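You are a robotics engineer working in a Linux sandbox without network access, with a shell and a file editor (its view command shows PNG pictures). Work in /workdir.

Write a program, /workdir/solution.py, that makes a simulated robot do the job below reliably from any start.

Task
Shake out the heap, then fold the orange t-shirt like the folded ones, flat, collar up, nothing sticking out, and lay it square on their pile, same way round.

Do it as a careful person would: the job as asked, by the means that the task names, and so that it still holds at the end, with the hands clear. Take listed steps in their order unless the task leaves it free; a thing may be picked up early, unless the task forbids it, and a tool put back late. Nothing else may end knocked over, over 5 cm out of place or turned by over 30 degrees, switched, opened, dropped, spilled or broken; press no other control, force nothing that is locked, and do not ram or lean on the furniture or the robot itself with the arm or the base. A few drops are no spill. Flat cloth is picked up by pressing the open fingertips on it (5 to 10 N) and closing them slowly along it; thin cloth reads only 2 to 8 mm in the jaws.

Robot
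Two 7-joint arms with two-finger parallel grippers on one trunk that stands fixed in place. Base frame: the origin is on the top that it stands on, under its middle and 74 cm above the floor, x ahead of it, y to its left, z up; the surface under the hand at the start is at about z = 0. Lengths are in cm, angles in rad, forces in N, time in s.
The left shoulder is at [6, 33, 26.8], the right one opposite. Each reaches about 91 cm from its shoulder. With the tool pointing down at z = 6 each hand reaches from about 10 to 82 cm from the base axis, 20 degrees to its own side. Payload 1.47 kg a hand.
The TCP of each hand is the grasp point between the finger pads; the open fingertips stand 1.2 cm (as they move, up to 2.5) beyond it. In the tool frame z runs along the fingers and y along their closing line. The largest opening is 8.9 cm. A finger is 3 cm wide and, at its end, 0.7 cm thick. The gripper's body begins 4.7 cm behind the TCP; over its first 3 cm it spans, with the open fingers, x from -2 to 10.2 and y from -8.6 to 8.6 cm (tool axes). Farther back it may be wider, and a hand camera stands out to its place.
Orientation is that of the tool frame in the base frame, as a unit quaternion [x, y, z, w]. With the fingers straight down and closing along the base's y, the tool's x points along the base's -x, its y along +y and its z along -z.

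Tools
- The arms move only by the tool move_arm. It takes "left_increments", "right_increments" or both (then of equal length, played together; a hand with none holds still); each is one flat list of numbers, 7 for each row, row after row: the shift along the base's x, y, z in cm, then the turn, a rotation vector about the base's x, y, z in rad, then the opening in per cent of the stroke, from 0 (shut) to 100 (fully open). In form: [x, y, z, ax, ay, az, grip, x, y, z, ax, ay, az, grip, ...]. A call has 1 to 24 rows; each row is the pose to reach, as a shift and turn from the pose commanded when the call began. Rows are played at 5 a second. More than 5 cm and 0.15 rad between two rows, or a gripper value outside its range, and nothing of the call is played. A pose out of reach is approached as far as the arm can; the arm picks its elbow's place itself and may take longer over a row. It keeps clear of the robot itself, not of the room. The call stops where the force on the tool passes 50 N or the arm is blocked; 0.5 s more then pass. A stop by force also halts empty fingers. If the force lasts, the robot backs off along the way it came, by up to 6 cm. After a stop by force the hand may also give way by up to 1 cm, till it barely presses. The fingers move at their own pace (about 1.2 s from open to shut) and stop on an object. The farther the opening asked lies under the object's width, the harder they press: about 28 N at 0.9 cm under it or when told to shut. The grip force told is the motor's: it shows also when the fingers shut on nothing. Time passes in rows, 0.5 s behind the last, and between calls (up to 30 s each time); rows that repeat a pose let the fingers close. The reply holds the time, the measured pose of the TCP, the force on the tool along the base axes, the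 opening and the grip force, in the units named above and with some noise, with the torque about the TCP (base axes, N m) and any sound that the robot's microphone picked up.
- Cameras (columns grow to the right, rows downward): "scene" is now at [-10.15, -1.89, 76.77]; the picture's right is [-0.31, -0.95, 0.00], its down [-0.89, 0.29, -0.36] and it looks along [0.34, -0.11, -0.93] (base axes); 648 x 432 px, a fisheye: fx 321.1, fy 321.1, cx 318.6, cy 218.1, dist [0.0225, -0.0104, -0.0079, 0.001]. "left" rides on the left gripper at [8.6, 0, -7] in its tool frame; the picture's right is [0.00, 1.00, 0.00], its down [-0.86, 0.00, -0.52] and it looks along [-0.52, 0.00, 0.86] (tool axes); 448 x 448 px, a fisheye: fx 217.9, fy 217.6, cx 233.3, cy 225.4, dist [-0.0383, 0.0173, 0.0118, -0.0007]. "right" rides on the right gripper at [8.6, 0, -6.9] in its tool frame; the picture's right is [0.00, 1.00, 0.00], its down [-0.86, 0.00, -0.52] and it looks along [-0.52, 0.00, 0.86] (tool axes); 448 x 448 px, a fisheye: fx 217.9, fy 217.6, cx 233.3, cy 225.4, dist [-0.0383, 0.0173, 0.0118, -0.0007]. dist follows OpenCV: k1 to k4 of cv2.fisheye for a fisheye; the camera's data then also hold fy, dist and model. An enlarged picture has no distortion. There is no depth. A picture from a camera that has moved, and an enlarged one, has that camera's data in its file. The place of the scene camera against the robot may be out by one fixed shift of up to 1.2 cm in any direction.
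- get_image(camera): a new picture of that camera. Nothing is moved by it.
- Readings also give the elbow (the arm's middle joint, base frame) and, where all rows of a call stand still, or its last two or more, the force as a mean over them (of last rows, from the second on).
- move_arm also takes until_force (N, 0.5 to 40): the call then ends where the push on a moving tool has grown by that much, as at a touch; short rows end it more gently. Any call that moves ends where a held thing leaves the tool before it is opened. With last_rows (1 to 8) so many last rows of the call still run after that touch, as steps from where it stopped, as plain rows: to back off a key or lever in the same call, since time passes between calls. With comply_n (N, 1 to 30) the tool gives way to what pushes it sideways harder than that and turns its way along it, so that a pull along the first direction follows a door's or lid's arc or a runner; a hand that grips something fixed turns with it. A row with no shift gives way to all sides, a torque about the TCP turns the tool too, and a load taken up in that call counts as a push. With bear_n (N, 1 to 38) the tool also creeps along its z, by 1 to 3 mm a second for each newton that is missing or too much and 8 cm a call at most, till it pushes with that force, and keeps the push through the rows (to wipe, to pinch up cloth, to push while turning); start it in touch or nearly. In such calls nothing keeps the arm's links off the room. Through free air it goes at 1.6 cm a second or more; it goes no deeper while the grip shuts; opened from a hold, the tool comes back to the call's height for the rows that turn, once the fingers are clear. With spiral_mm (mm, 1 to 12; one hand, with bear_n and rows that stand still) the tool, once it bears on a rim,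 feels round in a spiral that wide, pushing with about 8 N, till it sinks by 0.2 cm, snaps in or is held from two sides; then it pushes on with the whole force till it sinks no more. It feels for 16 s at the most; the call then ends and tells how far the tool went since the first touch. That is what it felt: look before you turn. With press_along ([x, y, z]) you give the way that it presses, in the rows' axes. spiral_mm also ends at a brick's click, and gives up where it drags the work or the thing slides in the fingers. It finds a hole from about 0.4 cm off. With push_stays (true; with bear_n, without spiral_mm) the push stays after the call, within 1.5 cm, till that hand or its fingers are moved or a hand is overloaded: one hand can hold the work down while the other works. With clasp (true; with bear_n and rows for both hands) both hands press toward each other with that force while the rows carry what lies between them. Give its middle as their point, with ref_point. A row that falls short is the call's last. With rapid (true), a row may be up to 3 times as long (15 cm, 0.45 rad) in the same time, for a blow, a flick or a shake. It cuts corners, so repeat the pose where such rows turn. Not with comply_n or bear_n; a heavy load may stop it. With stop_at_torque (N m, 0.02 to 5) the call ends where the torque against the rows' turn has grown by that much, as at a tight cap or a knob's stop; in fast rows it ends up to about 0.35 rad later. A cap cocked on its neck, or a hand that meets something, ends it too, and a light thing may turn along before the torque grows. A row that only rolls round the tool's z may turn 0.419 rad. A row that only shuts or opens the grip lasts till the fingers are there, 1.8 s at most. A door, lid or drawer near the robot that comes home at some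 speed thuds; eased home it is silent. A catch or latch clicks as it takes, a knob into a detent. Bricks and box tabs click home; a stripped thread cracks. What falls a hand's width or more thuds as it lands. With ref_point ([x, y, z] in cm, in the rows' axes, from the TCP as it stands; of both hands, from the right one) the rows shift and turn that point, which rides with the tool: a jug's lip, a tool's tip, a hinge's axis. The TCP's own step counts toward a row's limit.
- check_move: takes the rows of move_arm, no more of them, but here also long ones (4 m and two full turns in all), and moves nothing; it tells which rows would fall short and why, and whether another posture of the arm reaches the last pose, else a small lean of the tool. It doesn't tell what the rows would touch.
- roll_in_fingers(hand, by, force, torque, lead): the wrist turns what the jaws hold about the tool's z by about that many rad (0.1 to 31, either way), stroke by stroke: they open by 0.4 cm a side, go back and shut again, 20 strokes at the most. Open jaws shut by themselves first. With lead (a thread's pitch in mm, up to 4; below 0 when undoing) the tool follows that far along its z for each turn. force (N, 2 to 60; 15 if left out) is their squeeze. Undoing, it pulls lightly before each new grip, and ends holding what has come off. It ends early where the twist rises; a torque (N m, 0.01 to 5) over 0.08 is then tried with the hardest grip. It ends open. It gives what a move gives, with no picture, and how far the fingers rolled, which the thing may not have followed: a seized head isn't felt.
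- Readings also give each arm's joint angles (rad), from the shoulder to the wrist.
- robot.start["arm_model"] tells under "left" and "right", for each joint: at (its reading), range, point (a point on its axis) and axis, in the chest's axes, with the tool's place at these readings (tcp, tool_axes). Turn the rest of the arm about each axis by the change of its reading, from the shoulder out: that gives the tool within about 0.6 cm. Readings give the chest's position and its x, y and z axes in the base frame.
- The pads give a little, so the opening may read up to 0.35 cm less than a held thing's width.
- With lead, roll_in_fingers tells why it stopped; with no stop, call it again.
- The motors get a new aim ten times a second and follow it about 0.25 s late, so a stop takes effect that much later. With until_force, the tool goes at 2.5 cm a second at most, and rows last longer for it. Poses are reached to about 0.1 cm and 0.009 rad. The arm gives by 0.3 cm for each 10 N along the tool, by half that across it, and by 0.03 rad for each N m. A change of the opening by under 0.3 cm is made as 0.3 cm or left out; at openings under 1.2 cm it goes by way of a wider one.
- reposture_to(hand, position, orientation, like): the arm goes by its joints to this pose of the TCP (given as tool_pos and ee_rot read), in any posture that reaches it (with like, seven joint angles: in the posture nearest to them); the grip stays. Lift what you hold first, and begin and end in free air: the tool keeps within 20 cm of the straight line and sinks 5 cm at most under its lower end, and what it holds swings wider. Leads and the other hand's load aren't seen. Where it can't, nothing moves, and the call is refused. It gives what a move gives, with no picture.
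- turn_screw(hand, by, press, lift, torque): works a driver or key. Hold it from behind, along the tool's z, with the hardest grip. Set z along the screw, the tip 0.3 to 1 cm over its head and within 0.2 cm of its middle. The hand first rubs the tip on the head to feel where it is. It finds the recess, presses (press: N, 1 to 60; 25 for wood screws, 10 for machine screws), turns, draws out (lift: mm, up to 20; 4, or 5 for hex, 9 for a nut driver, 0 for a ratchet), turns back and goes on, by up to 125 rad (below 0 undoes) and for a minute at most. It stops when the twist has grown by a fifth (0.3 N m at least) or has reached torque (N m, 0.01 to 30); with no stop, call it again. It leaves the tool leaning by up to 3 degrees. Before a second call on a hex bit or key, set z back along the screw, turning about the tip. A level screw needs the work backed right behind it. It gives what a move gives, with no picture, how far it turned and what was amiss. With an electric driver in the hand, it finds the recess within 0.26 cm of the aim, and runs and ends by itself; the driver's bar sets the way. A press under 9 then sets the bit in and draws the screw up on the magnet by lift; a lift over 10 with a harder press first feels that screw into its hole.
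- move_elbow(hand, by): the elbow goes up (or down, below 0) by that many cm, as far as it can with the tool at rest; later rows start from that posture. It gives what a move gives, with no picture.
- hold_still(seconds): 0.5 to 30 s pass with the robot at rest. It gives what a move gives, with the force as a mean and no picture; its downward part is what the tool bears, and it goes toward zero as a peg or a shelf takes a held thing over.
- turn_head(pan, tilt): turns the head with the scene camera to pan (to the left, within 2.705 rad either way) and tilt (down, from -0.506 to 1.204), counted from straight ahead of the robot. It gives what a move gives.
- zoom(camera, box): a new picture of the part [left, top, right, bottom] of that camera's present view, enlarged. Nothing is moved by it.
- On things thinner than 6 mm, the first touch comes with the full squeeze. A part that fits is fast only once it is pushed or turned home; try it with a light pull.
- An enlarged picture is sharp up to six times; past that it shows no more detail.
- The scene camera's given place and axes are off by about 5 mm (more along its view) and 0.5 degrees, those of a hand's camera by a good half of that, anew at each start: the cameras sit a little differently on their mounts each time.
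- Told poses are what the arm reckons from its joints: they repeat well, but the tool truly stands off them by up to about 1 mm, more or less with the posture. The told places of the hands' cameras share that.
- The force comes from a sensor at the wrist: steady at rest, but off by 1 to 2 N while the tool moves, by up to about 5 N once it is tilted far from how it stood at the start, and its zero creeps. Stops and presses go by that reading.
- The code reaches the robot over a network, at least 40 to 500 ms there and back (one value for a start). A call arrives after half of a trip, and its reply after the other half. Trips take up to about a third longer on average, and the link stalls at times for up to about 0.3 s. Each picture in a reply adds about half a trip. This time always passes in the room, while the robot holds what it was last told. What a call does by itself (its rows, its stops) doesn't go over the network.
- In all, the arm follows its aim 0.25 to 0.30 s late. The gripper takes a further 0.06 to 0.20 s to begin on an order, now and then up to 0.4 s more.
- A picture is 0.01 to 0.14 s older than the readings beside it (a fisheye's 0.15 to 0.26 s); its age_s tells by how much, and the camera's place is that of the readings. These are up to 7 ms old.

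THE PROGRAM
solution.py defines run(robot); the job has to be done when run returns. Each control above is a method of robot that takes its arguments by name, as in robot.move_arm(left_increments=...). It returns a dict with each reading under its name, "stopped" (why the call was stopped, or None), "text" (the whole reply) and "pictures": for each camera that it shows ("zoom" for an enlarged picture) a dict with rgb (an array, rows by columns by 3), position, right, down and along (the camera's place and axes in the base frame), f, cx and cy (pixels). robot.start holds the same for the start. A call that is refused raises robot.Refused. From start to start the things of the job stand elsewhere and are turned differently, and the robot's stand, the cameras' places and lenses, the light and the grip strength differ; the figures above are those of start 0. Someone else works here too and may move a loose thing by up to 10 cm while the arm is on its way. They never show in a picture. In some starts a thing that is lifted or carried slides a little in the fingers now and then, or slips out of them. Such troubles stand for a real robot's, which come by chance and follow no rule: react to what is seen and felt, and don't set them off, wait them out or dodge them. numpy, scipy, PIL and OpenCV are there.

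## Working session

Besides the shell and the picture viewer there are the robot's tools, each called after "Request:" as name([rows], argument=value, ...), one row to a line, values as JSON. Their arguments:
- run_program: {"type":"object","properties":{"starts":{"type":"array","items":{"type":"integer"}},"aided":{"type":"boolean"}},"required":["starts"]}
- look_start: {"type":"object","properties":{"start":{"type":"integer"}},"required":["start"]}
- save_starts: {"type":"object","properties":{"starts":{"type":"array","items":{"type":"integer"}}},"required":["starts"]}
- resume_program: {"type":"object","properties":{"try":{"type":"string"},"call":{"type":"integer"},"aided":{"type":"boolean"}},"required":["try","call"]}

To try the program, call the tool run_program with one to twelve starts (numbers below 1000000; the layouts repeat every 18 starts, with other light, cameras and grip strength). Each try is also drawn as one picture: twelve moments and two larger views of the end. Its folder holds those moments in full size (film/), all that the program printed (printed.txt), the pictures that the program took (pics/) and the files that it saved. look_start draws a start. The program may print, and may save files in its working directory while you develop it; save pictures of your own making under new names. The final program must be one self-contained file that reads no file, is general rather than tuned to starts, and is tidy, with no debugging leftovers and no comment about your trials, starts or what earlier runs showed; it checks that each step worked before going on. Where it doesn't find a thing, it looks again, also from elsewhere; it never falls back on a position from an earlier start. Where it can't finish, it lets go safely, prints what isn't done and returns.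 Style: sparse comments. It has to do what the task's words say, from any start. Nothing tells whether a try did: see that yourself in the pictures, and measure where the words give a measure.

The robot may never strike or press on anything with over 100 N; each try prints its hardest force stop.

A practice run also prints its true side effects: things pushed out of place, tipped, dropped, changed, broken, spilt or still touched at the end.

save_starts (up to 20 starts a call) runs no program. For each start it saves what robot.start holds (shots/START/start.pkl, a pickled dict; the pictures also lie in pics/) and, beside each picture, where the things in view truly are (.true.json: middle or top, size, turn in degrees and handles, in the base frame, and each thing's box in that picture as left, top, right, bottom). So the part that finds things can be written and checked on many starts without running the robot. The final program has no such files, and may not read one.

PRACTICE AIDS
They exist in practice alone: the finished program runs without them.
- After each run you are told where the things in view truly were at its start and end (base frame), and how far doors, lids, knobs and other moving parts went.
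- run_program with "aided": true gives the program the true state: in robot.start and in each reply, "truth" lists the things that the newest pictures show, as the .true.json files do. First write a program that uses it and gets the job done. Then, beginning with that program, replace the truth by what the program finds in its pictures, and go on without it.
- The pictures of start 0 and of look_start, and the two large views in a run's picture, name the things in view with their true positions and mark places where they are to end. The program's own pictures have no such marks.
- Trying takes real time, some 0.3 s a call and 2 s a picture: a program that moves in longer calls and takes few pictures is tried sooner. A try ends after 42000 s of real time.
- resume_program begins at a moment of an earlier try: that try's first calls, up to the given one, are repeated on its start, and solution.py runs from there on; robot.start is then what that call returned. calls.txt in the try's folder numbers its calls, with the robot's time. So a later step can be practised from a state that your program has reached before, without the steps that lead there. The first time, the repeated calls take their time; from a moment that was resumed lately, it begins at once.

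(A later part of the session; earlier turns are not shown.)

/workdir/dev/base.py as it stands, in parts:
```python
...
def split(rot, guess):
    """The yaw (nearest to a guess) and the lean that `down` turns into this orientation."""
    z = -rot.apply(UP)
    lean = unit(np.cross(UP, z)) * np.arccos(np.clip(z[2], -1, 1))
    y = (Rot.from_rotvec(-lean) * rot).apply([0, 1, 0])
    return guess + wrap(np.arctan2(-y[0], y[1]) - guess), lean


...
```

View /workdir/pics/m.png

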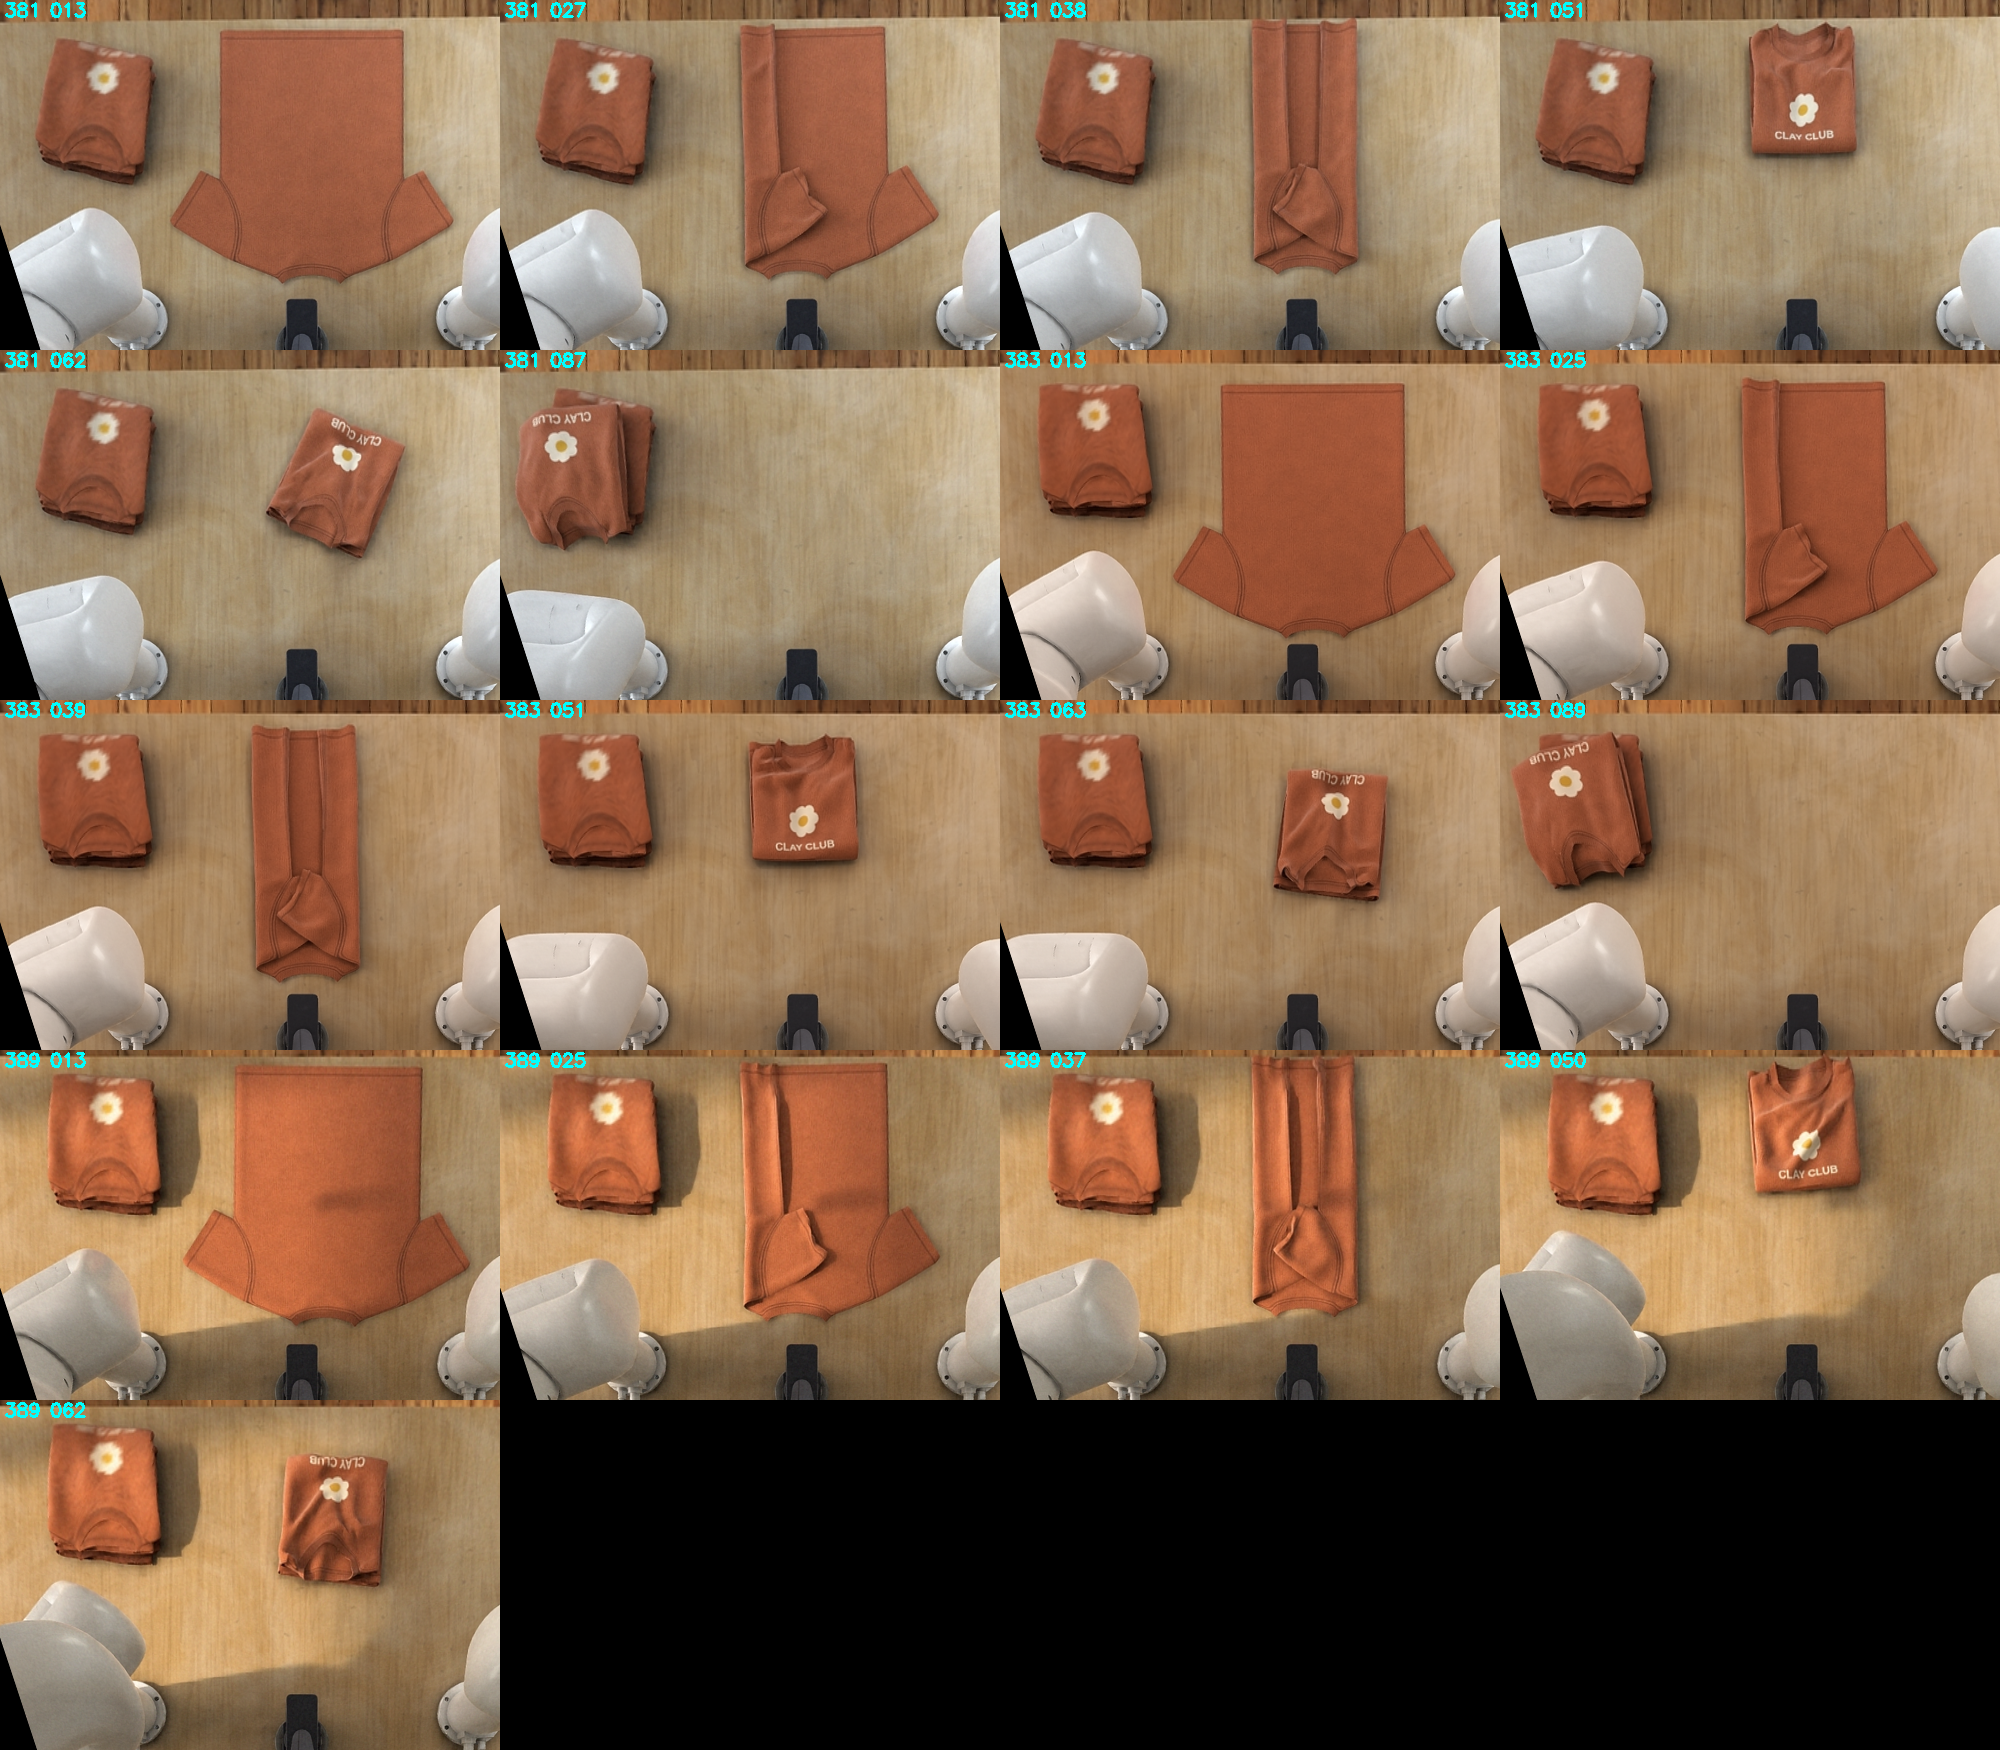

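```bash
cd /workdir && python3 - <<'E'
for s in (378,380,381,383,385,386,387,389):
    L=[l.split() for l in open(f'runs/021_start{s}/calls.txt')]
    t=[float(l[1]) for l in L]
    print(s,' '.join(f"{l[0]}{l[3][0]}:{b-a:.1f}" for l,a,b in list(zip(L[1:],t,t[1:]))[46:70]))
E
ls runs/021_start389/film runs/021_start381/film; python3 dev/fin3.py 21 381:085,383:087,389:085 600; sed -n 234,252p runs/020_start334/log.txt | cut -c1-250;  sed -n 292,309p runs/020_start348/log.txt | cut -c1-330
```

```text
378 48z:0.1 49m:1.9 50g:0.1 51g:0.2 52m:2.4 53m:3.8 54m:2.4 55m:3.9 56m:3.0 57m:3.0 58m:3.4 59m:1.4 60m:1.2 61m:0.8 62m:3.4 63r:1.6 64m:1.5 65g:0.1 66m:1.8
380 48m:2.0 49z:0.2 50m:3.0 51g:0.2 52g:0.4 53m:2.2 54m:3.4 55m:3.4 56m:4.0 57m:3.2 58m:4.0 59m:3.4 60m:1.6 61m:1.4 62m:1.0 63m:2.9 64r:4.5 65m:1.5 66g:0.2 67m:1.2
381 48z:0.2 49m:3.0 50g:0.2 51g:0.4 52m:2.0 53m:3.3 54m:2.6 55m:3.9 56m:3.1 57m:3.1 58m:3.4 59m:1.5 60m:1.3 61m:1.1 62m:2.5 63r:3.7 64m:1.6 65g:0.1 66m:2.0 67z:0.3 68m:2.5 69g:0.1 70m:2.0 71m:2.6
383 48z:0.3 49m:2.4 50g:0.3 51g:0.6 52m:2.1 53m:4.1 54m:2.7 55m:4.1 56m:3.2 57m:3.0 58m:4.2 59m:1.6 60m:1.5 61m:1.8 62m:2.4 63r:2.1 64r:4.3 65m:1.6 66g:0.4 67m:1.3 68z:0.4 69m:1.9 70g:0.3 71m:1.4
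385 48m:2.9 49g:0.2 50g:0.4 51m:2.2 52m:3.1 53m:2.6 54m:3.9 55m:3.1 56m:3.4 57m:3.5 58m:1.5 59m:1.3 60m:0.9 61m:3.2 62r:3.8 63m:1.5 64g:0.2 65m:2.0
386 48m:3.1 49g:0.1 50g:0.3 51m:1.8 52m:3.5 53m:3.2 54m:4.4 55m:3.1 56m:3.0 57m:3.4 58m:1.5 59m:1.2 60m:0.9 61m:2.2 62r:1.8 63r:3.7 64m:1.3 65g:0.1 66m:0.9
387 48m:2.1 49z:0.3 50m:3.1 51g:0.4 52g:0.5 53m:2.2 54m:4.2 55m:2.6 56m:4.1 57m:3.2 58m:3.2 59m:3.6 60m:1.7 61m:1.4 62m:1.1 63m:3.8 64r:4.9 65m:1.6 66g:0.3 67m:2.2
389 48m:2.3 49g:0.3 50g:0.5 51m:2.4 52m:4.2 53m:3.6 54m:3.8 55m:3.2 56m:3.3 57m:3.3 58m:1.7 59m:1.3 60m:1.8 61m:3.2 62r:1.7 63r:5.3 64m:1.7 65g:0.3 66m:1.5
runs/021_start381/film:
00_0s.png
01_19s.png
02_48s.png
03_87s.png
04_115s.png
05_146s.png
06_190s.png
07_240s.png
08_302s.png
09_417s.png
10_513s.png
11_628s.png

runs/021_start389/film:
00_0s.png
01_8s.png
02_20s.png
03_37s.png
04_54s.png
05_66s.png
06_87s.png
07_100s.png
08_116s.png
09_130s.png
10_147s.png
11_156s.png
#174 hand_picture:get_image t=344.7 (+0.0, real 2/9367)  
register [0.4 0. ] 0.95 {'left': (array([0.4, 0. ]), 0.95), 'right': (array([0.6, 0.2]), 0.98)}
#175 pinch:move_arm t=346.8 (+2.1, real 48/9414) | l [37.0, 3.5, 2.3] F[2, 0, 7] o7.8 g3 j3=1.8 | r [32.7, -12.9, 2.6] F[1, 0, 5] o7.77 g2 j3=0.3  
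#176 pinch:move_arm t=351.4 (+4.6, real 213/9627) | l [36.9, 3.4, 3.3] F[1, 0, 7] o0.94 g28 j3=1.8 | r [32.7, -13.1, 3.5] F[1, 0, 6] o1.01 g25 j3=0.3  
#177 move:move_arm t=354.6 (+3.2, real 117/9744) | l [51.9, -0.6, 27.8] F[0, 0, 0] o0.91 g26 j3=1.4 | r [47.6, -17.2, 27.8] F[1, 0, 0] o0.94 g24 j3=0.4  
#178 move:move_arm t=358.2 (+3.6, real 119/9863) | l [49.8, 42.1, 25.4] F[0, -1, 1] o0.88 g26 j3=0.8 | r [48.3, 25.2, 25.3] F[1, -1, 0] o0.94 g24 j3=1.9  
#179 move:move_arm t=361.3 (+3.1, real 111/9974) | l [32.8, 43.7, 8.5] F[1, 0, 1] o0.88 g26 j3=1.0 | r [31.2, 26.7, 8.8] F[0, 0, 0] o0.94 g22 j3=2.6  
#180 spread:move_arm t=364.4 (+3.1, real 108/10082) | l [32.7, 43.6, 16.0] F[1, 0, 0] o8.71 g0 j3=0.7 | r [31.1, 26.6, 16.2] F[0, 0, 0] o8.71 g0 j3=2.4  
#181 stroke:move_arm t=368.4 (+4.0, real 60/10142) | l [31.6, 43.8, 8.6] F[1, 0, 1] o0.24 g0 j3=0.9 | r [30.0, 26.9, 9.1] F[0, 0, 0] o0.24 g0 j3=2.6  
#182 stroke:move_arm t=369.8 (+1.4, real 52/10194) | l [31.6, 43.8, 8.3] F[1, 0, 1] o0.24 g0 j3=0.9 | r [30.1, 27.0, 8.6] F[0, 0, 1] o0.24 g0 j3=2.6  
#183 stroke:move_arm t=371.0 (+1.2, real 43/10236) | l [29.6, 43.9, 8.0] F[1, 0, 1] o0.24 g0 j3=0.9 | r [28.3, 27.3, 8.3] F[0, 0, 0] o0.24 g0 j3=2.6  
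#184 stroke:move_arm t=371.8 (+0.8, real 30/10266) | l [29.6, 43.9, 12.0] F[1, 0, 1] o0.24 g0 j3=0.8 | r [28.1, 27.2, 12.3] F[0, 0, 0] o0.24 g0 j3=2.6  
#185 park:move_arm t=374.0 (+2.2, real 11/10278) | l [29.0, 46.1, 30.4] F[1, 0, 0] o4.41 g0 j3=0.2 | r [29.0, -46.0, 30.4] F[-1, 0, 0] o4.44 g0 j3=2.4  
#186 reposture:reposture_to t=378.8 (+4.8, real 14/10292) | l [29.0, 46.0, 30.4] F[1, 0, 0] o4.41 g0 j3=0.2 | r [29.0, -46.0, 30.5] F[0, 0, 0] o4.44 g0 j3=-0.0  
#187 from_above:move_arm t=380.0 (+1.2, real 4/10295) | l [34.4, 34.8, 31.6] F[1, 0, 0] o4.41 g0 j3=0.5 | r [29.0, -46.0, 30.5] F[0, 0, 0] o4.44 g0 j3=-0.0  
#188 hand_picture:get_image t=380.0 (+0.0, real 2/10297)  
#189 park:move_arm t=381.0 (+1.0, real 3/10300) | l [29.0, 46.1, 30.5] F[1, 0, 0] o4.41 g0 j3=0.2 | r [29.0, -46.0, 30.5] F[0, 0, 0] o4.44 g0 j3=-0.0  
on pile [-1.2 -1.5] 0.08 beyond [1.5 2.3]
packet [38.  36.2] -0.0 [21.2 24.4] bulge 1.2 dent 0.9 spot [0.3 3.3] D 15.5
#217 hand_picture:get_image t=432.4 (+0.0, real 2/10939)  
register [-0.2  0.2] 0.94 {'left': (array([-0.2,  0. ]), 0.94), 'right': (array([-0.4, -0.2]), 0.99)}
#218 pinch:move_arm t=434.8 (+2.4, real 20/10960) | l [36.2, 6.3, 2.3] F[1, 0, 6] o7.8 g2 j3=1.9 | r [31.2, -10.3, 2.5] F[0, 0, 3] o7.6 g0 j3=0.5  
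#219 pinch:move_arm t=438.6 (+3.8, real 145/11105) | l [36.2, 6.2, 3.4] F[1, -2, 9] o0.97 g21 j3=1.9 | r [31.2, -10.4, 3.2] F[0, 1, 8] o0.84 g22 j3=0.5  
#220 move:move_arm t=441.1 (+2.5, real 102/11206) | l [51.0, 2.5, 27.7] F[0, -1, 0] o0.84 g19 j3=1.3 | r [46.4, -14.4, 27.6] F[0, 0, 0] o0.8 g21 j3=0.6  
#221 move:move_arm t=444.5 (+3.4, real 123/11329) | l [56.7, 37.5, 25.1] F[0, 0, 0] o0.84 g18 j3=0.9 | r [57.0, 20.2, 25.1] F[0, 0, 0] o0.8 g20 j3=2.1  
#222 move:move_arm t=447.4 (+2.9, real 105/11434) | l [39.6, 37.6, 8.5] F[0, 0, 1] o0.8 g17 j3=0.8 | r [39.7, 20.2, 8.8] F[0, 0, 0] o0.8 g20 j3=2.8  
#223 spread:move_arm t=454.8 (+7.4, real 234/11668) | l [39.6, 37.6, 15.9] F[0, 0, 0] o8.72 g0 j3=0.7 | r [39.7, 20.1, 16.4] F[0, 0, 0] o8.68 g0 j3=2.6  
#224 stroke:move_arm t=458.2 (+3.4, real 26/11694) | l [38.8, 37.5, 8.6] F[0, 0, 0] o0.28 g0 j3=0.9 | r [38.9, 20.1, 8.9] F[0, 0, 1] o0.15 g0 j3=2.7  
#225 stroke:move_arm t=459.6 (+1.4, real 41/11735) | l [38.7, 37.5, 8.3] F[0, 0, 1] o0.28 g0 j3=0.9 | r [38.9, 20.2, 8.6] F[0, 0, 1] o0.15 g0 j3=2.7  
#226 stroke:move_arm t=460.9 (+1.3, real 38/11773) | l [36.8, 37.5, 8.0] F[0, 0, 1] o0.28 g0 j3=0.9 | r [37.0, 20.3, 8.3] F[1, 0, 0] o0.15 g0 j3=2.7  
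#227 stroke:move_arm t=461.7 (+0.8, real 24/11797) | l [36.8, 37.5, 12.0] F[0, 0, 1] o0.28 g0 j3=0.8 | r [36.9, 20.3, 12.2] F[0, 0, 0] o0.15 g0 j3=2.6  
#228 park:move_arm t=464.1 (+2.4, real 21/11818) | l [29.0, 46.0, 30.5] F[0, 0, 0] o4.4 g0 j3=0.0 | r [28.9, -46.0, 30.5] F[0, 0, 0] o4.44 g0 j3=2.5  
#229 reposture:reposture_to t=467.9 (+3.8, real 12/11830) | l [29.0, 46.0, 30.5] F[0, 0, 1] o4.4 g0 j3=0.0 | r [29.0, -46.0, 30.5] F[0, 0, 0] o4.44 g0 j3=-0.0  
#230 from_above:move_arm t=469.4 (+1.5, real 5/11836) | l [42.4, 29.1, 31.5] F[0, 0, 0] o4.4 g0 j3=0.5 | r [29.0, -46.0, 30.5] F[0, 0, 0] o4.44 g0 j3=-0.0  
#231 hand_picture:get_image t=469.4 (+0.0, real 2/11838)  
#232 park:move_arm t=470.6 (+1.2, real 4/11842) | l [28.9, 46.0, 30.5] F[0, 0, 0] o4.4 g0 j3=0.0 | r [29.0, -46.0, 30.5] F[0, 0, 1] o4.44 g0 j3=-0.0  
on pile [-1.  -1.7] 0.11 beyond [1.2 2.5]
```

View /workdir/pics/m.png

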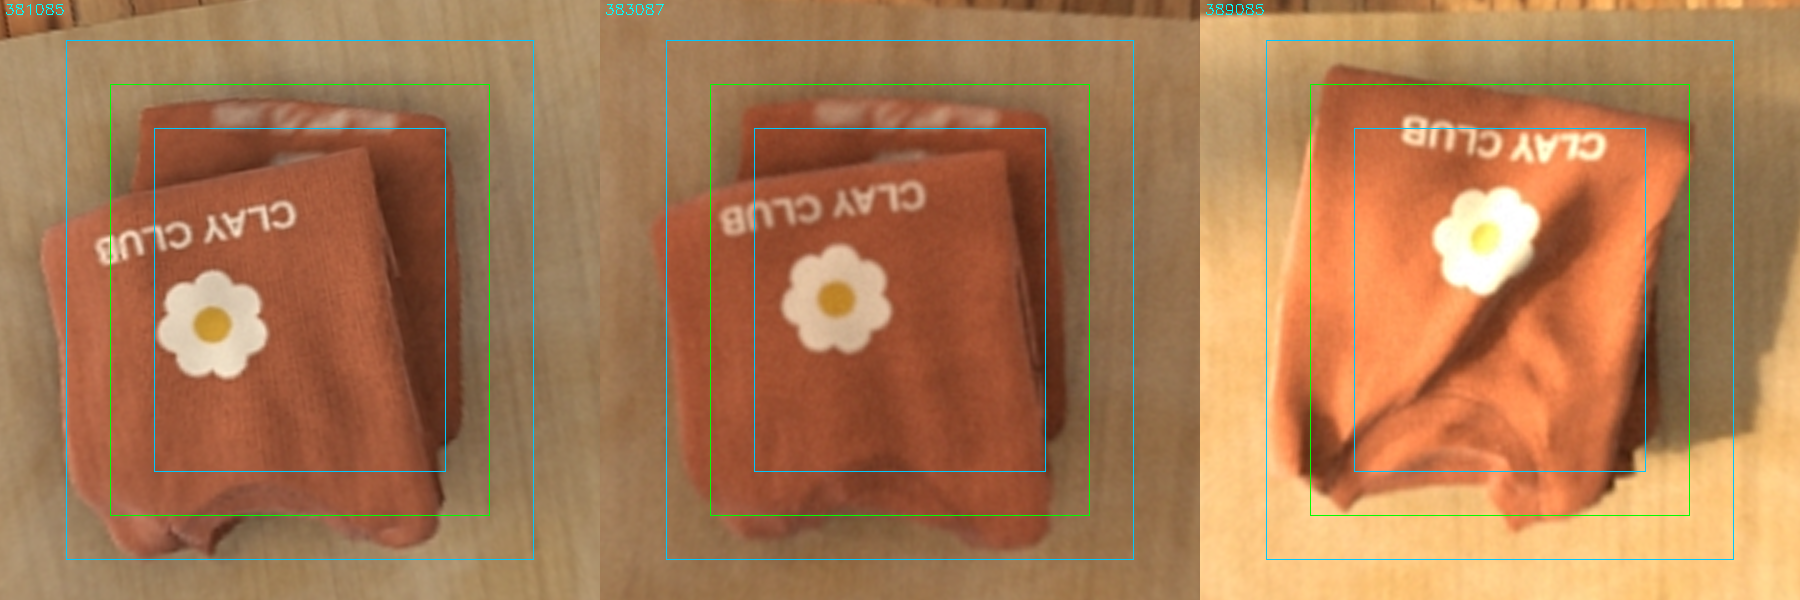

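View /workdir/runs/021_start389/film.png

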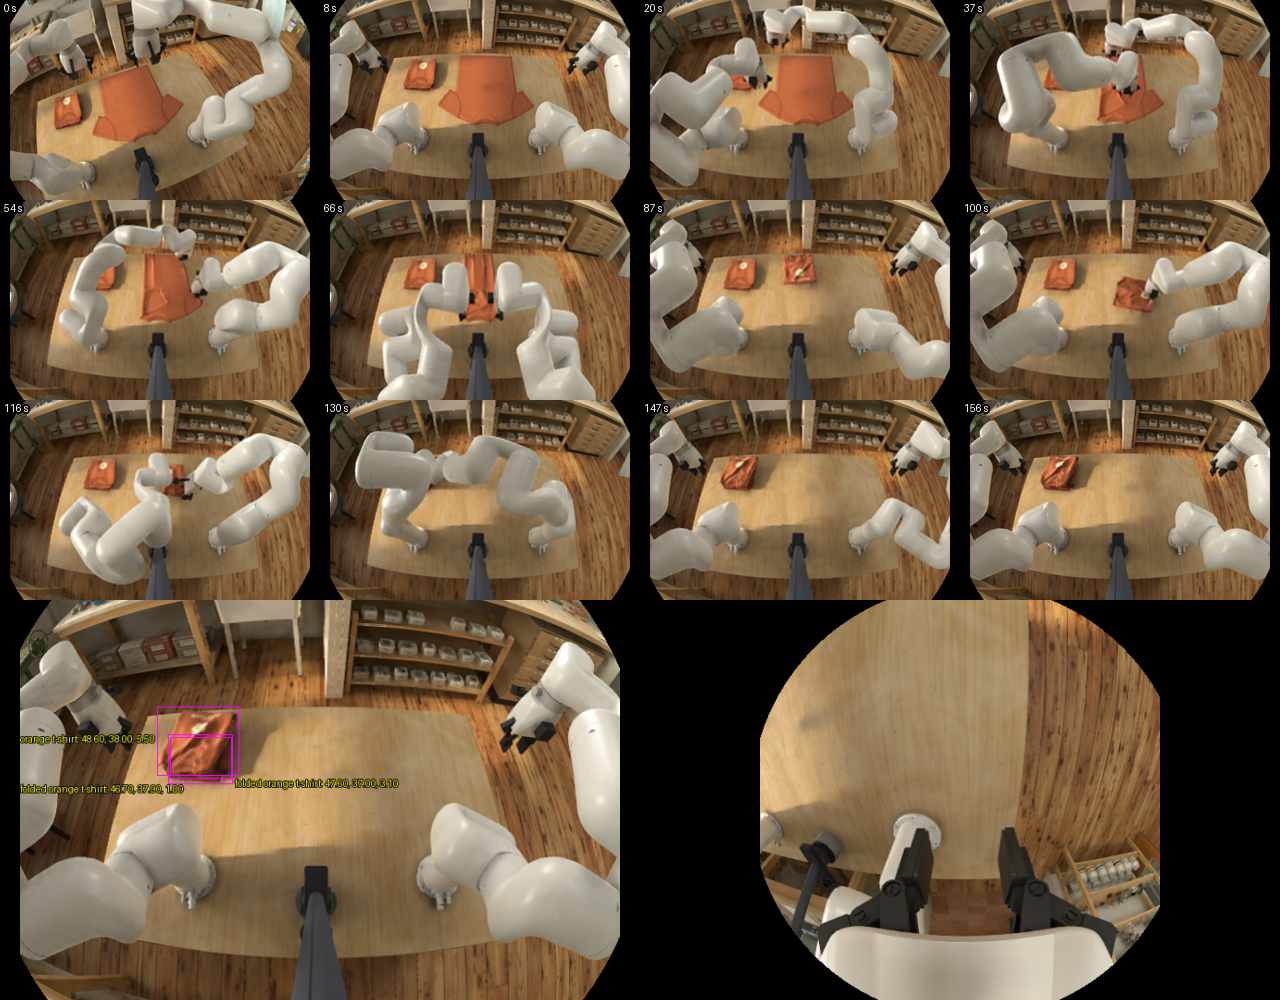

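```bash
cd /workdir && ls dev; for r in 018_start253 019_start313; do echo "=== $r"; awk '/^SPREAD/{print} /def carry/{p=1} /# Shaking out/{p=0} p' runs/$r/solution.py; awk '/def let_go/{p=1} /def share/{p=0} p' runs/$r/solution.py; done; grep -h "^P " runs/019*/log.txt | cut -c1-260
```

```text
base.py
base_old.py
base_r11.py
base_r12.py
base_r13.py
build.sh
carry.py
devbuild.py
dry.py
exp1.py
exp2.py
exp3.py
exp4.py
fake.py
fake2.py
fake3.py
fake4.py
fin.py
fin2.py
fin3.py
final.py
final_r21.py
last.py
lays.py
log.py
log.txt
main.py
pack.py
pin2.py
pin3.py
pin4.py
pinches.py
probe.py
replay.py
retry.sh
shape.py
shape_r11.py
shape_r12.py
shape_r13.py
shape_r15.py
shape_r18.py
shape_r20.py
sheet.py
solution_prev.py
solution_r11.py
solution_r12.py
solution_r13.py
story.py
t1.py
t10.py
t11.py
t12.py
t13.py
t14.py
t15.py
t16.py
t17.py
t18.py
t2.py
t3.py
t4.py
t5.py
t6.py
t7.py
t8.py
t9.py
work.py
work_old.py
work_r11.py
work_r12.py
work_r13.py
work_r14.py
work_r15.py
work_r18.py
work_r19.py
work_r20.py
z.py
=== 018_start253
SPREAD = (0, 0, 18), (0.8, 0.2, 36), (1.6, 0.4, 55), (2.6, 0.6, 75), (3.8, 0.8, 98), (3.8, 3.5, 98)
    def carry(self, k):
        """Hangs the folded shirt from the corners of its open end and lays it on the pile, fold first."""
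        A, pile = self.arms, self.pile
        to_fold = k.size[1] / 2 - k.spot[1]
        upper, under = to_fold + COLLAR_TO_DAISY, LENGTH - self.frame.hem - 1.3 - COLLAR_TO_DAISY - to_fold
        depth = np.clip(max(k.size[1] - upper + 5, k.size[1] - under + 4.2), 5.2, 7.3)  # deep enough to catch both layers
        log("depth", round(depth, 1))  #dev
        grip, across, drop = min((depth + 1.5) / STROKE, 98), k.size[0] / 2 - 2.4, k.size[1] - 1 - depth
        points = {h: k.at(-SIDE[h] * across, depth - k.size[1] / 2 - grip * STROKE / 2) for h in HANDS}
        like = {"left": 1.6 * PI, "right": 0.7 * PI}
        grasps = {h: (p, A.yaw_for(h, p, k.v, like[h]), vec(k.v * 0.3 * (h == "right"), 0)) for h, p in points.items()}
        at = self.pinch(grasps, grip)
        across = np.linalg.norm((at["left"] - at["right"])[:2]) / 2

        def pose(h, f, b, z, tilt):
            _, yaw, lean = grasps[h]
            turn = wrap(f.turn - k.turn)
            yaw, lean = split(Rot.from_rotvec(vec(f.u * tilt, 0)) * Rot.from_rotvec(UP * turn) * down(yaw, lean), yaw + turn)
            p = vec(f.at(-SIDE[h] * across, b), z + 0.45 * (h == "right" and z < self.height + 4))
            return p, yaw, None, A.lean_for(h, [p, p - vec(4 * f.v, 0)], f.u, lean)

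        b0, high = k.of((at["left"] + at["right"])[:2] / 2)[1], self.height + drop + 4
        steps = [(b0 + 3, 8.5, 0), (b0 + 14, drop, 0.4), (b0 + 17, high + 1, 0.6)]
        self.move({h: [pose(h, k, *step) for step in steps] for h in HANDS}, step=4.2)
        end = depth - k.size[1] / 2 + P.get("end", -1.1)
        start = end + drop + P.get("over", 1.5)
        self.move({h: [pose(h, pile, start, high - 1, 1.0)] for h in HANDS}, step=3.5, hold=2)
        self.laid = True
        steps = [(start - 4, drop - 2, 0.9), (end + 6, 7, 0.45), (end + 2, 3, 0.3), (end, 1.8, 0.25)]
        self.move({h: [pose(h, pile, b, self.height + z, tilt) for b, z, tilt in steps] for h in HANDS}, step=3, hold=1)
        self.let_go(dict.fromkeys(HANDS, -pile.v), SPREAD + P.get("back", ((-3, 10, 98),)))

    def let_go(self, ways, steps):
        """Opens the hands along their ways, so that each held edge falls flat. steps: (along, up, grip)."""
        A = self.arms
        A.go({h: [(A.pos(h) + vec(way * d, z), None, grip) for d, z, grip in steps] for h, way in ways.items()}, step=2.1)
        self.park(list(ways))

=== 019_start313
SPREAD = (0, 0, 18), (0.8, 0.2, 36), (1.6, 0.4, 55), (2.6, 0.6, 75), (3.8, 0.8, 98), (3.8, 3.5, 98)
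    def carry(self, k):
        """Hangs the folded shirt from the corners of its open end and lays it on the pile, fold first."""
        A, pile = self.arms, self.pile
        to_fold = k.size[1] / 2 - k.spot[1]
        upper, under = to_fold + COLLAR_TO_DAISY, LENGTH - self.frame.hem - 1.3 - COLLAR_TO_DAISY - to_fold
        depth = np.clip(max(k.size[1] - upper + 5, k.size[1] - under + 4.2), 5.2, P.get("deep", 8.5))  # deep enough to catch both layers
        log("depth", round(depth, 1))  #dev
        grip, across, drop = min((depth + 1.5) / STROKE, 98), k.size[0] / 2 - 2.4, k.size[1] - 1 - depth
        points = {h: k.at(-SIDE[h] * across, depth - k.size[1] / 2 - grip * STROKE / 2) for h in HANDS}
        like = {"left": 1.6 * PI, "right": 0.7 * PI}
        grasps = {h: (p, A.yaw_for(h, p, k.v, like[h]), vec(k.v * 0.3 * (h == "right"), 0)) for h, p in points.items()}
        at = self.pinch(grasps, grip)
        across = np.linalg.norm((at["left"] - at["right"])[:2]) / 2

        def pose(h, f, b, z, tilt):
            _, yaw, lean = grasps[h]
            turn = wrap(f.turn - k.turn)
            yaw, lean = split(Rot.from_rotvec(vec(f.u * tilt, 0)) * Rot.from_rotvec(UP * turn) * down(yaw, lean), yaw + turn)
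            p = vec(f.at(-SIDE[h] * across, b), z + 0.45 * (h == "right" and z < self.height + 4))
            return p, yaw, None, A.lean_for(h, [p, p - vec(4 * f.v, 0)], f.u, lean)

        b0, high = k.of((at["left"] + at["right"])[:2] / 2)[1], self.height + drop + 4
        steps = [(b0 + 3, 8.5, 0), (b0 + 14, drop, 0.4), (b0 + 17, high + 1, 0.6)]
        self.move({h: [pose(h, k, *step) for step in steps] for h in HANDS}, step=4.2)
        end = depth - k.size[1] / 2 + P.get("end", -1.1)
        start = end + drop + P.get("over", 1.5)
        self.move({h: [pose(h, pile, start, high - 1, 1.0)] for h in HANDS}, step=3.5, hold=2)
        self.laid = True
        self.dev_pose = pose  #dev
        steps = [(start - 4, drop - 2, 0.9), (end + 6, 7, 0.45), (end + 2, 3, P.get("tilt", (0.3, 0.25))[0]), (end, P.get("end_z", 1.8), P.get("tilt", (0.3, 0.25))[1])]
        self.move({h: [pose(h, pile, b, self.height + z, tilt) for b, z, tilt in steps] for h in HANDS}, step=3, hold=1)
        self.let_go(dict.fromkeys(HANDS, -pile.v), SPREAD + P.get("back", ((-3, 10, 98),)))

    def let_go(self, ways, steps):
        """Opens the hands along their ways, so that each held edge falls flat. steps: (along, up, grip)."""
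        A = self.arms
        A.go({h: [(A.pos(h) + vec(way * d, z), None, grip) for d, z, grip in steps] for h, way in ways.items()}, step=2.1)
        self.park(list(ways))

P {'crease': 24.1, 'smooth': [{'z': 1.7, 'start': 7.5, 'stop': -2}, {'bear': 3, 'start': 2.5, 'stop': 0.3}]}
P {'crease': 23.2, 'smooth': [{'z': 1.2, 'start': 7.5, 'stop': -2}, {'bear': 3, 'start': 2.5, 'stop': 0.3}]}
P {'crease': 24.1, 'smooth': [{'bear': 3, 'start': 2.5, 'stop': 0.3}, {'z': 1.7, 'start': 7.5, 'stop': -2}]}
P {'crease': 23.2, 'smooth': [{'bear': 2, 'start': 4, 'stop': 1.5}, {'z': 1.7, 'start': 7.5, 'stop': -2}]}
P {'crease': 24.8, 'smooth': [{'z': 1.2, 'start': 7.5, 'stop': -2}, {'bear': 2, 'start': 4, 'stop': 1.5}]}
P {'crease': 24.1, 'tilt': (0, -0.25), 'smooth': [{'z': 1.7, 'start': 7.5, 'stop': -2}, {'bear': 3, 'start': 2.5, 'stop': 0.3}]}
P {'crease': 24.8, 'tilt': (0, -0.25), 'smooth': [{'bear': 3, 'start': 2.5, 'stop': 0.3}, {'z': 1.2, 'start': 7.5, 'stop': -2}]}
P {'crease': 24.1, 'end_z': 3.0, 'smooth': [{'z': 1.2, 'start': 7.5, 'stop': -2}, {'bear': 3, 'start': 2.5, 'stop': 0.3}]}
P {'crease': 24.8, 'end_z': 3.0, 'tilt': (0, -0.25), 'smooth': [{'z': 1.7, 'start': 7.5, 'stop': -2}, {'bear': 2, 'start': 4, 'stop': 1.5}]}
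P {'crease': 24.1, 'end_z': 1.2, 'smooth': [{'bear': 2, 'start': 4, 'stop': 1.5}, {'z': 1.2, 'start': 7.5, 'stop': -2}]}
P {'crease': 23.2, 'tilt': (0, -0.25), 'smooth': [{'z': 1.7, 'start': 7.5, 'stop': -2}, {'bear': 3, 'start': 2.5, 'stop': 0.3}]}
P {'crease': 24.8, 'smooth': [{'bear': 3, 'start': 2.5, 'stop': 0.3}, {'z': 1.7, 'start': 7.5, 'stop': -2}]}
```

```bash
cd /workdir && for d in runs/018_* runs/019_* runs/020_*; do n=$(grep -n '^depth\|^on pile' $d/log.txt | head -1 | cut -d: -f1); [ -z "$n" ] && continue; echo "$d $(grep -B12 -m1 'on pile' $d/log.txt | grep -E 'move:move_arm' | tail -1 | cut -d'|' -f2,3 | cut -c1-130) $(grep -m1 'on pile' $d/log.txt)"; done
```

```text
runs/018_start253  l [36.6, 48.3, 8.5] F[1, 0, 1] o0.96 g17 j3=-0.8 | r [35.0, 31.6, 8.9] F[0, 0, 0] o0.96 g19 j3=2.7   on pile [-0.2 -0.3] 0.04 beyond [0.5 0.4]
runs/018_start258  l [39.6, 37.4, 7.9] F[1, 0, 3] o0.91 g25 j3=-0.3 | r [39.6, 20.2, 8.2] F[1, 0, 1] o0.99 g25 j3=2.8   on pile [-0.   0.4] -0.03 beyond [0.6 1. ]
runs/018_start262  l [32.8, 44.1, 7.8] F[1, 0, 1] o1.0 g23 j3=0.6 | r [31.4, 27.0, 8.2] F[1, 0, 0] o0.84 g24 j3=2.6   on pile [-0.5 -0.3] 0.03 beyond [0.8 0.6]
runs/018_start271  l [37.1, 49.5, 8.2] F[1, 0, 0] o0.92 g22 j3=-1.0 | r [35.1, 31.5, 8.6] F[1, 0, 0] o0.68 g20 j3=2.6   on pile [-1.5  0.1] 0.03 beyond [2.2 0.6]
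runs/018_start274  l [29.9, 52.7, 8.2] F[1, 0, 2] o0.73 g24 j3=-0.4 | r [29.1, 34.9, 8.5] F[1, 0, 0] o0.68 g24 j3=2.6   on pile [-0.7 -0.3] 0.03 beyond [1.3 0.4]
runs/018_start276  l [39.7, 37.1, 8.4] F[0, 0, 0] o0.88 g21 j3=-1.0 | r [39.6, 20.5, 8.9] F[0, 1, 0] o0.76 g25 j3=1.1   on pile [-0.1 -0.8] 0.05 beyond [0.2 1. ]
runs/018_start280  l [33.7, 44.4, 8.0] F[1, 0, 2] o0.92 g26 j3=0.5 | r [32.1, 26.5, 8.3] F[0, -1, 0] o0.89 g26 j3=2.6   on pile [-0.4 -0.2] -0.02 beyond [1.4 0.4]
runs/018_start289  l [37.1, 48.6, 8.2] F[0, 0, 0] o0.8 g20 j3=-0.9 | r [35.6, 31.4, 8.6] F[2, 1, 0] o0.69 g12 j3=2.6   on pile [-0.6  0.7] -0.0 beyond [0.7 0.8]
runs/018_start298  l [33.2, 44.4, 8.0] F[1, 0, 1] o0.96 g25 j3=0.5 | r [31.4, 26.3, 8.4] F[0, 0, 1] o0.67 g24 j3=2.6   on pile [-0.4  0.2] -0.04 beyond [1.  0.8]
runs/019_start308  l [39.4, 49.9, 7.6] F[2, -1, 2] o0.72 g21 j3=1.4 | r [34.6, 33.6, 8.0] F[1, 0, 2] o0.84 g21 j3=2.3   on pile [-0.5  0.4] 0.0 beyond [0.7 0.4]
runs/019_start309  l [40.4, 48.9, 8.3] F[1, 0, 1] o0.67 g16 j3=1.4 | r [36.8, 32.4, 8.6] F[1, 0, 1] o0.48 g28 j3=2.5   on pile [-0.8  0.3] 0.05 beyond [0.9 0.5]
runs/019_start311  l [41.2, 48.1, 7.8] F[2, 0, 2] o0.97 g24 j3=1.5 | r [41.2, 31.3, 8.1] F[1, 1, 0] o0.88 g23 j3=2.7   on pile [-0.8  0.8] -0.02 beyond [0.8 1.1]
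runs/019_start313  l [36.2, 45.3, 8.2] F[1, 0, 1] o0.64 g18 j3=0.0 | r [38.3, 29.6, 8.5] F[1, 0, 0] o0.64 g15 j3=2.7   on pile [0.  0.3] 0.01 beyond [0.4 0.5]
runs/019_start314  l [35.7, 47.2, 7.7] F[3, 0, 4] o0.65 g16 j3=-0.2 | r [34.7, 30.4, 7.8] F[1, -1, 2] o0.65 g21 j3=2.7   on pile [-0.7  0. ] -0.01 beyond [0.8 0. ]
runs/019_start315  l [41.9, 48.7, 8.1] F[1, 0, 2] o0.77 g18 j3=-0.0 | r [36.5, 33.1, 8.4] F[1, 0, 2] o0.67 g19 j3=2.7   on pile [-0.4 -0.5] -0.0 beyond [0.4 0.6]
runs/019_start317  l [40.0, 45.6, 9.3] F[0, 0, -1] o0.6 g21 j3=0.7 | r [39.0, 28.8, 9.6] F[0, 0, 0] o0.64 g22 j3=2.7   on pile [-0.5 -0.1] -0.01 beyond [0.6 0.1]
runs/019_start318  l [39.5, 45.1, 9.0] F[0, 0, 0] o0.7 g19 j3=0.2 | r [38.7, 29.1, 9.2] F[0, 0, 0] o0.66 g24 j3=2.6   on pile [-0.2 -1. ] -0.04 beyond [0.5 1.5]
runs/019_start319  l [39.8, 49.2, 7.7] F[2, 0, 2] o0.59 g17 j3=-0.4 | r [37.4, 33.2, 8.2] F[2, -1, 2] o0.73 g15 j3=2.6   on pile [-0.2  0.2] 0.03 beyond [0.5 0.3]
runs/019_start320  l [41.9, 49.4, 8.0] F[1, -1, 2] o0.76 g15 j3=-0.7 | r [37.1, 33.7, 8.3] F[0, 0, 2] o0.81 g18 j3=2.6 stops so far: 2, the hardest  on pile [-0.4  0.6] -0.04 beyond [0.5 1. ]
runs/019_start321  l [37.6, 45.0, 8.3] F[1, 1, 1] o0.85 g20 j3=-0.9 | r [39.2, 28.6, 8.6] F[1, 0, 0] o0.59 g20 j3=0.8   on pile [-0.3 -0.4] -0.03 beyond [0.5 0.4]
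runs/020_start325  l [36.6, 48.7, 8.9] F[1, -1, 0] o0.82 g26 j3=0.4 | r [35.0, 31.6, 9.2] F[0, 0, -1] o0.82 g26 j3=2.6   on pile [-0.5 -0.3] -0.02 beyond [1.  0.4]
runs/020_start330  l [39.2, 37.3, 8.5] F[0, -1, 0] o0.88 g25 j3=0.8 | r [39.5, 20.3, 8.8] F[0, 0, 0] o0.71 g19 j3=2.8   on pile [-0.4 -0.2] 0.09 beyond [0.6 0.2]
runs/020_start334  l [32.8, 43.7, 8.5] F[1, 0, 1] o0.88 g26 j3=1.0 | r [31.2, 26.7, 8.8] F[0, 0, 0] o0.94 g22 j3=2.6   on pile [-1.2 -1.5] 0.08 beyond [1.5 2.3]
runs/020_start343  l [35.4, 48.5, 8.0] F[2, 0, 2] o0.72 g25 j3=-1.1 | r [34.0, 32.4, 8.2] F[0, 0, 0] o0.85 g25 j3=2.6   on pile [-0.6 -0.7] -0.02 beyond [0.6 0.8]
runs/020_start346  l [30.2, 52.7, 8.5] F[1, 0, 1] o0.84 g14 j3=-0.4 | r [29.2, 35.9, 8.8] F[0, 0, 0] o0.92 g17 j3=2.6   on pile [-0.5 -0.6] -0.04 beyond [0.8 0.7]
runs/020_start348  l [39.6, 37.6, 8.5] F[0, 0, 1] o0.8 g17 j3=0.8 | r [39.7, 20.2, 8.8] F[0, 0, 0] o0.8 g20 j3=2.8   on pile [-1.  -1.7] 0.11 beyond [1.2 2.5]
runs/020_start352  l [32.6, 43.6, 8.5] F[1, 0, 0] o1.0 g17 j3=0.6 | r [30.6, 26.7, 8.7] F[0, 0, 0] o0.77 g18 j3=2.5   on pile [-0.7 -0.2] 0.13 beyond [0.7 0.5]
runs/020_start361  l [36.3, 48.4, 8.8] F[0, 0, 0] o0.88 g18 j3=0.3 | r [34.8, 31.6, 9.1] F[0, 0, 0] o0.72 g15 j3=2.6   on pile [0.1 0.2] 0.11 beyond [0.4 0.4]
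runs/020_start364  l [30.7, 53.3, 8.3] F[0, 0, -1] o0.84 g25 j3=-0.9 | r [29.8, 35.4, 8.7] F[0, 0, 0] o0.72 g21 j3=2.6   on pile [-0.2  0.6] 0.06 beyond [1.1 0.8]
runs/020_start370  l [32.9, 43.5, 7.9] F[4, 0, 7] o1.0 g28 j3=0.7 | r [31.0, 27.4, 7.8] F[1, 0, 3] o0.75 g23 j3=2.5   on pile [-0.8  0.4] -0.0 beyond [0.8 0.7]
```

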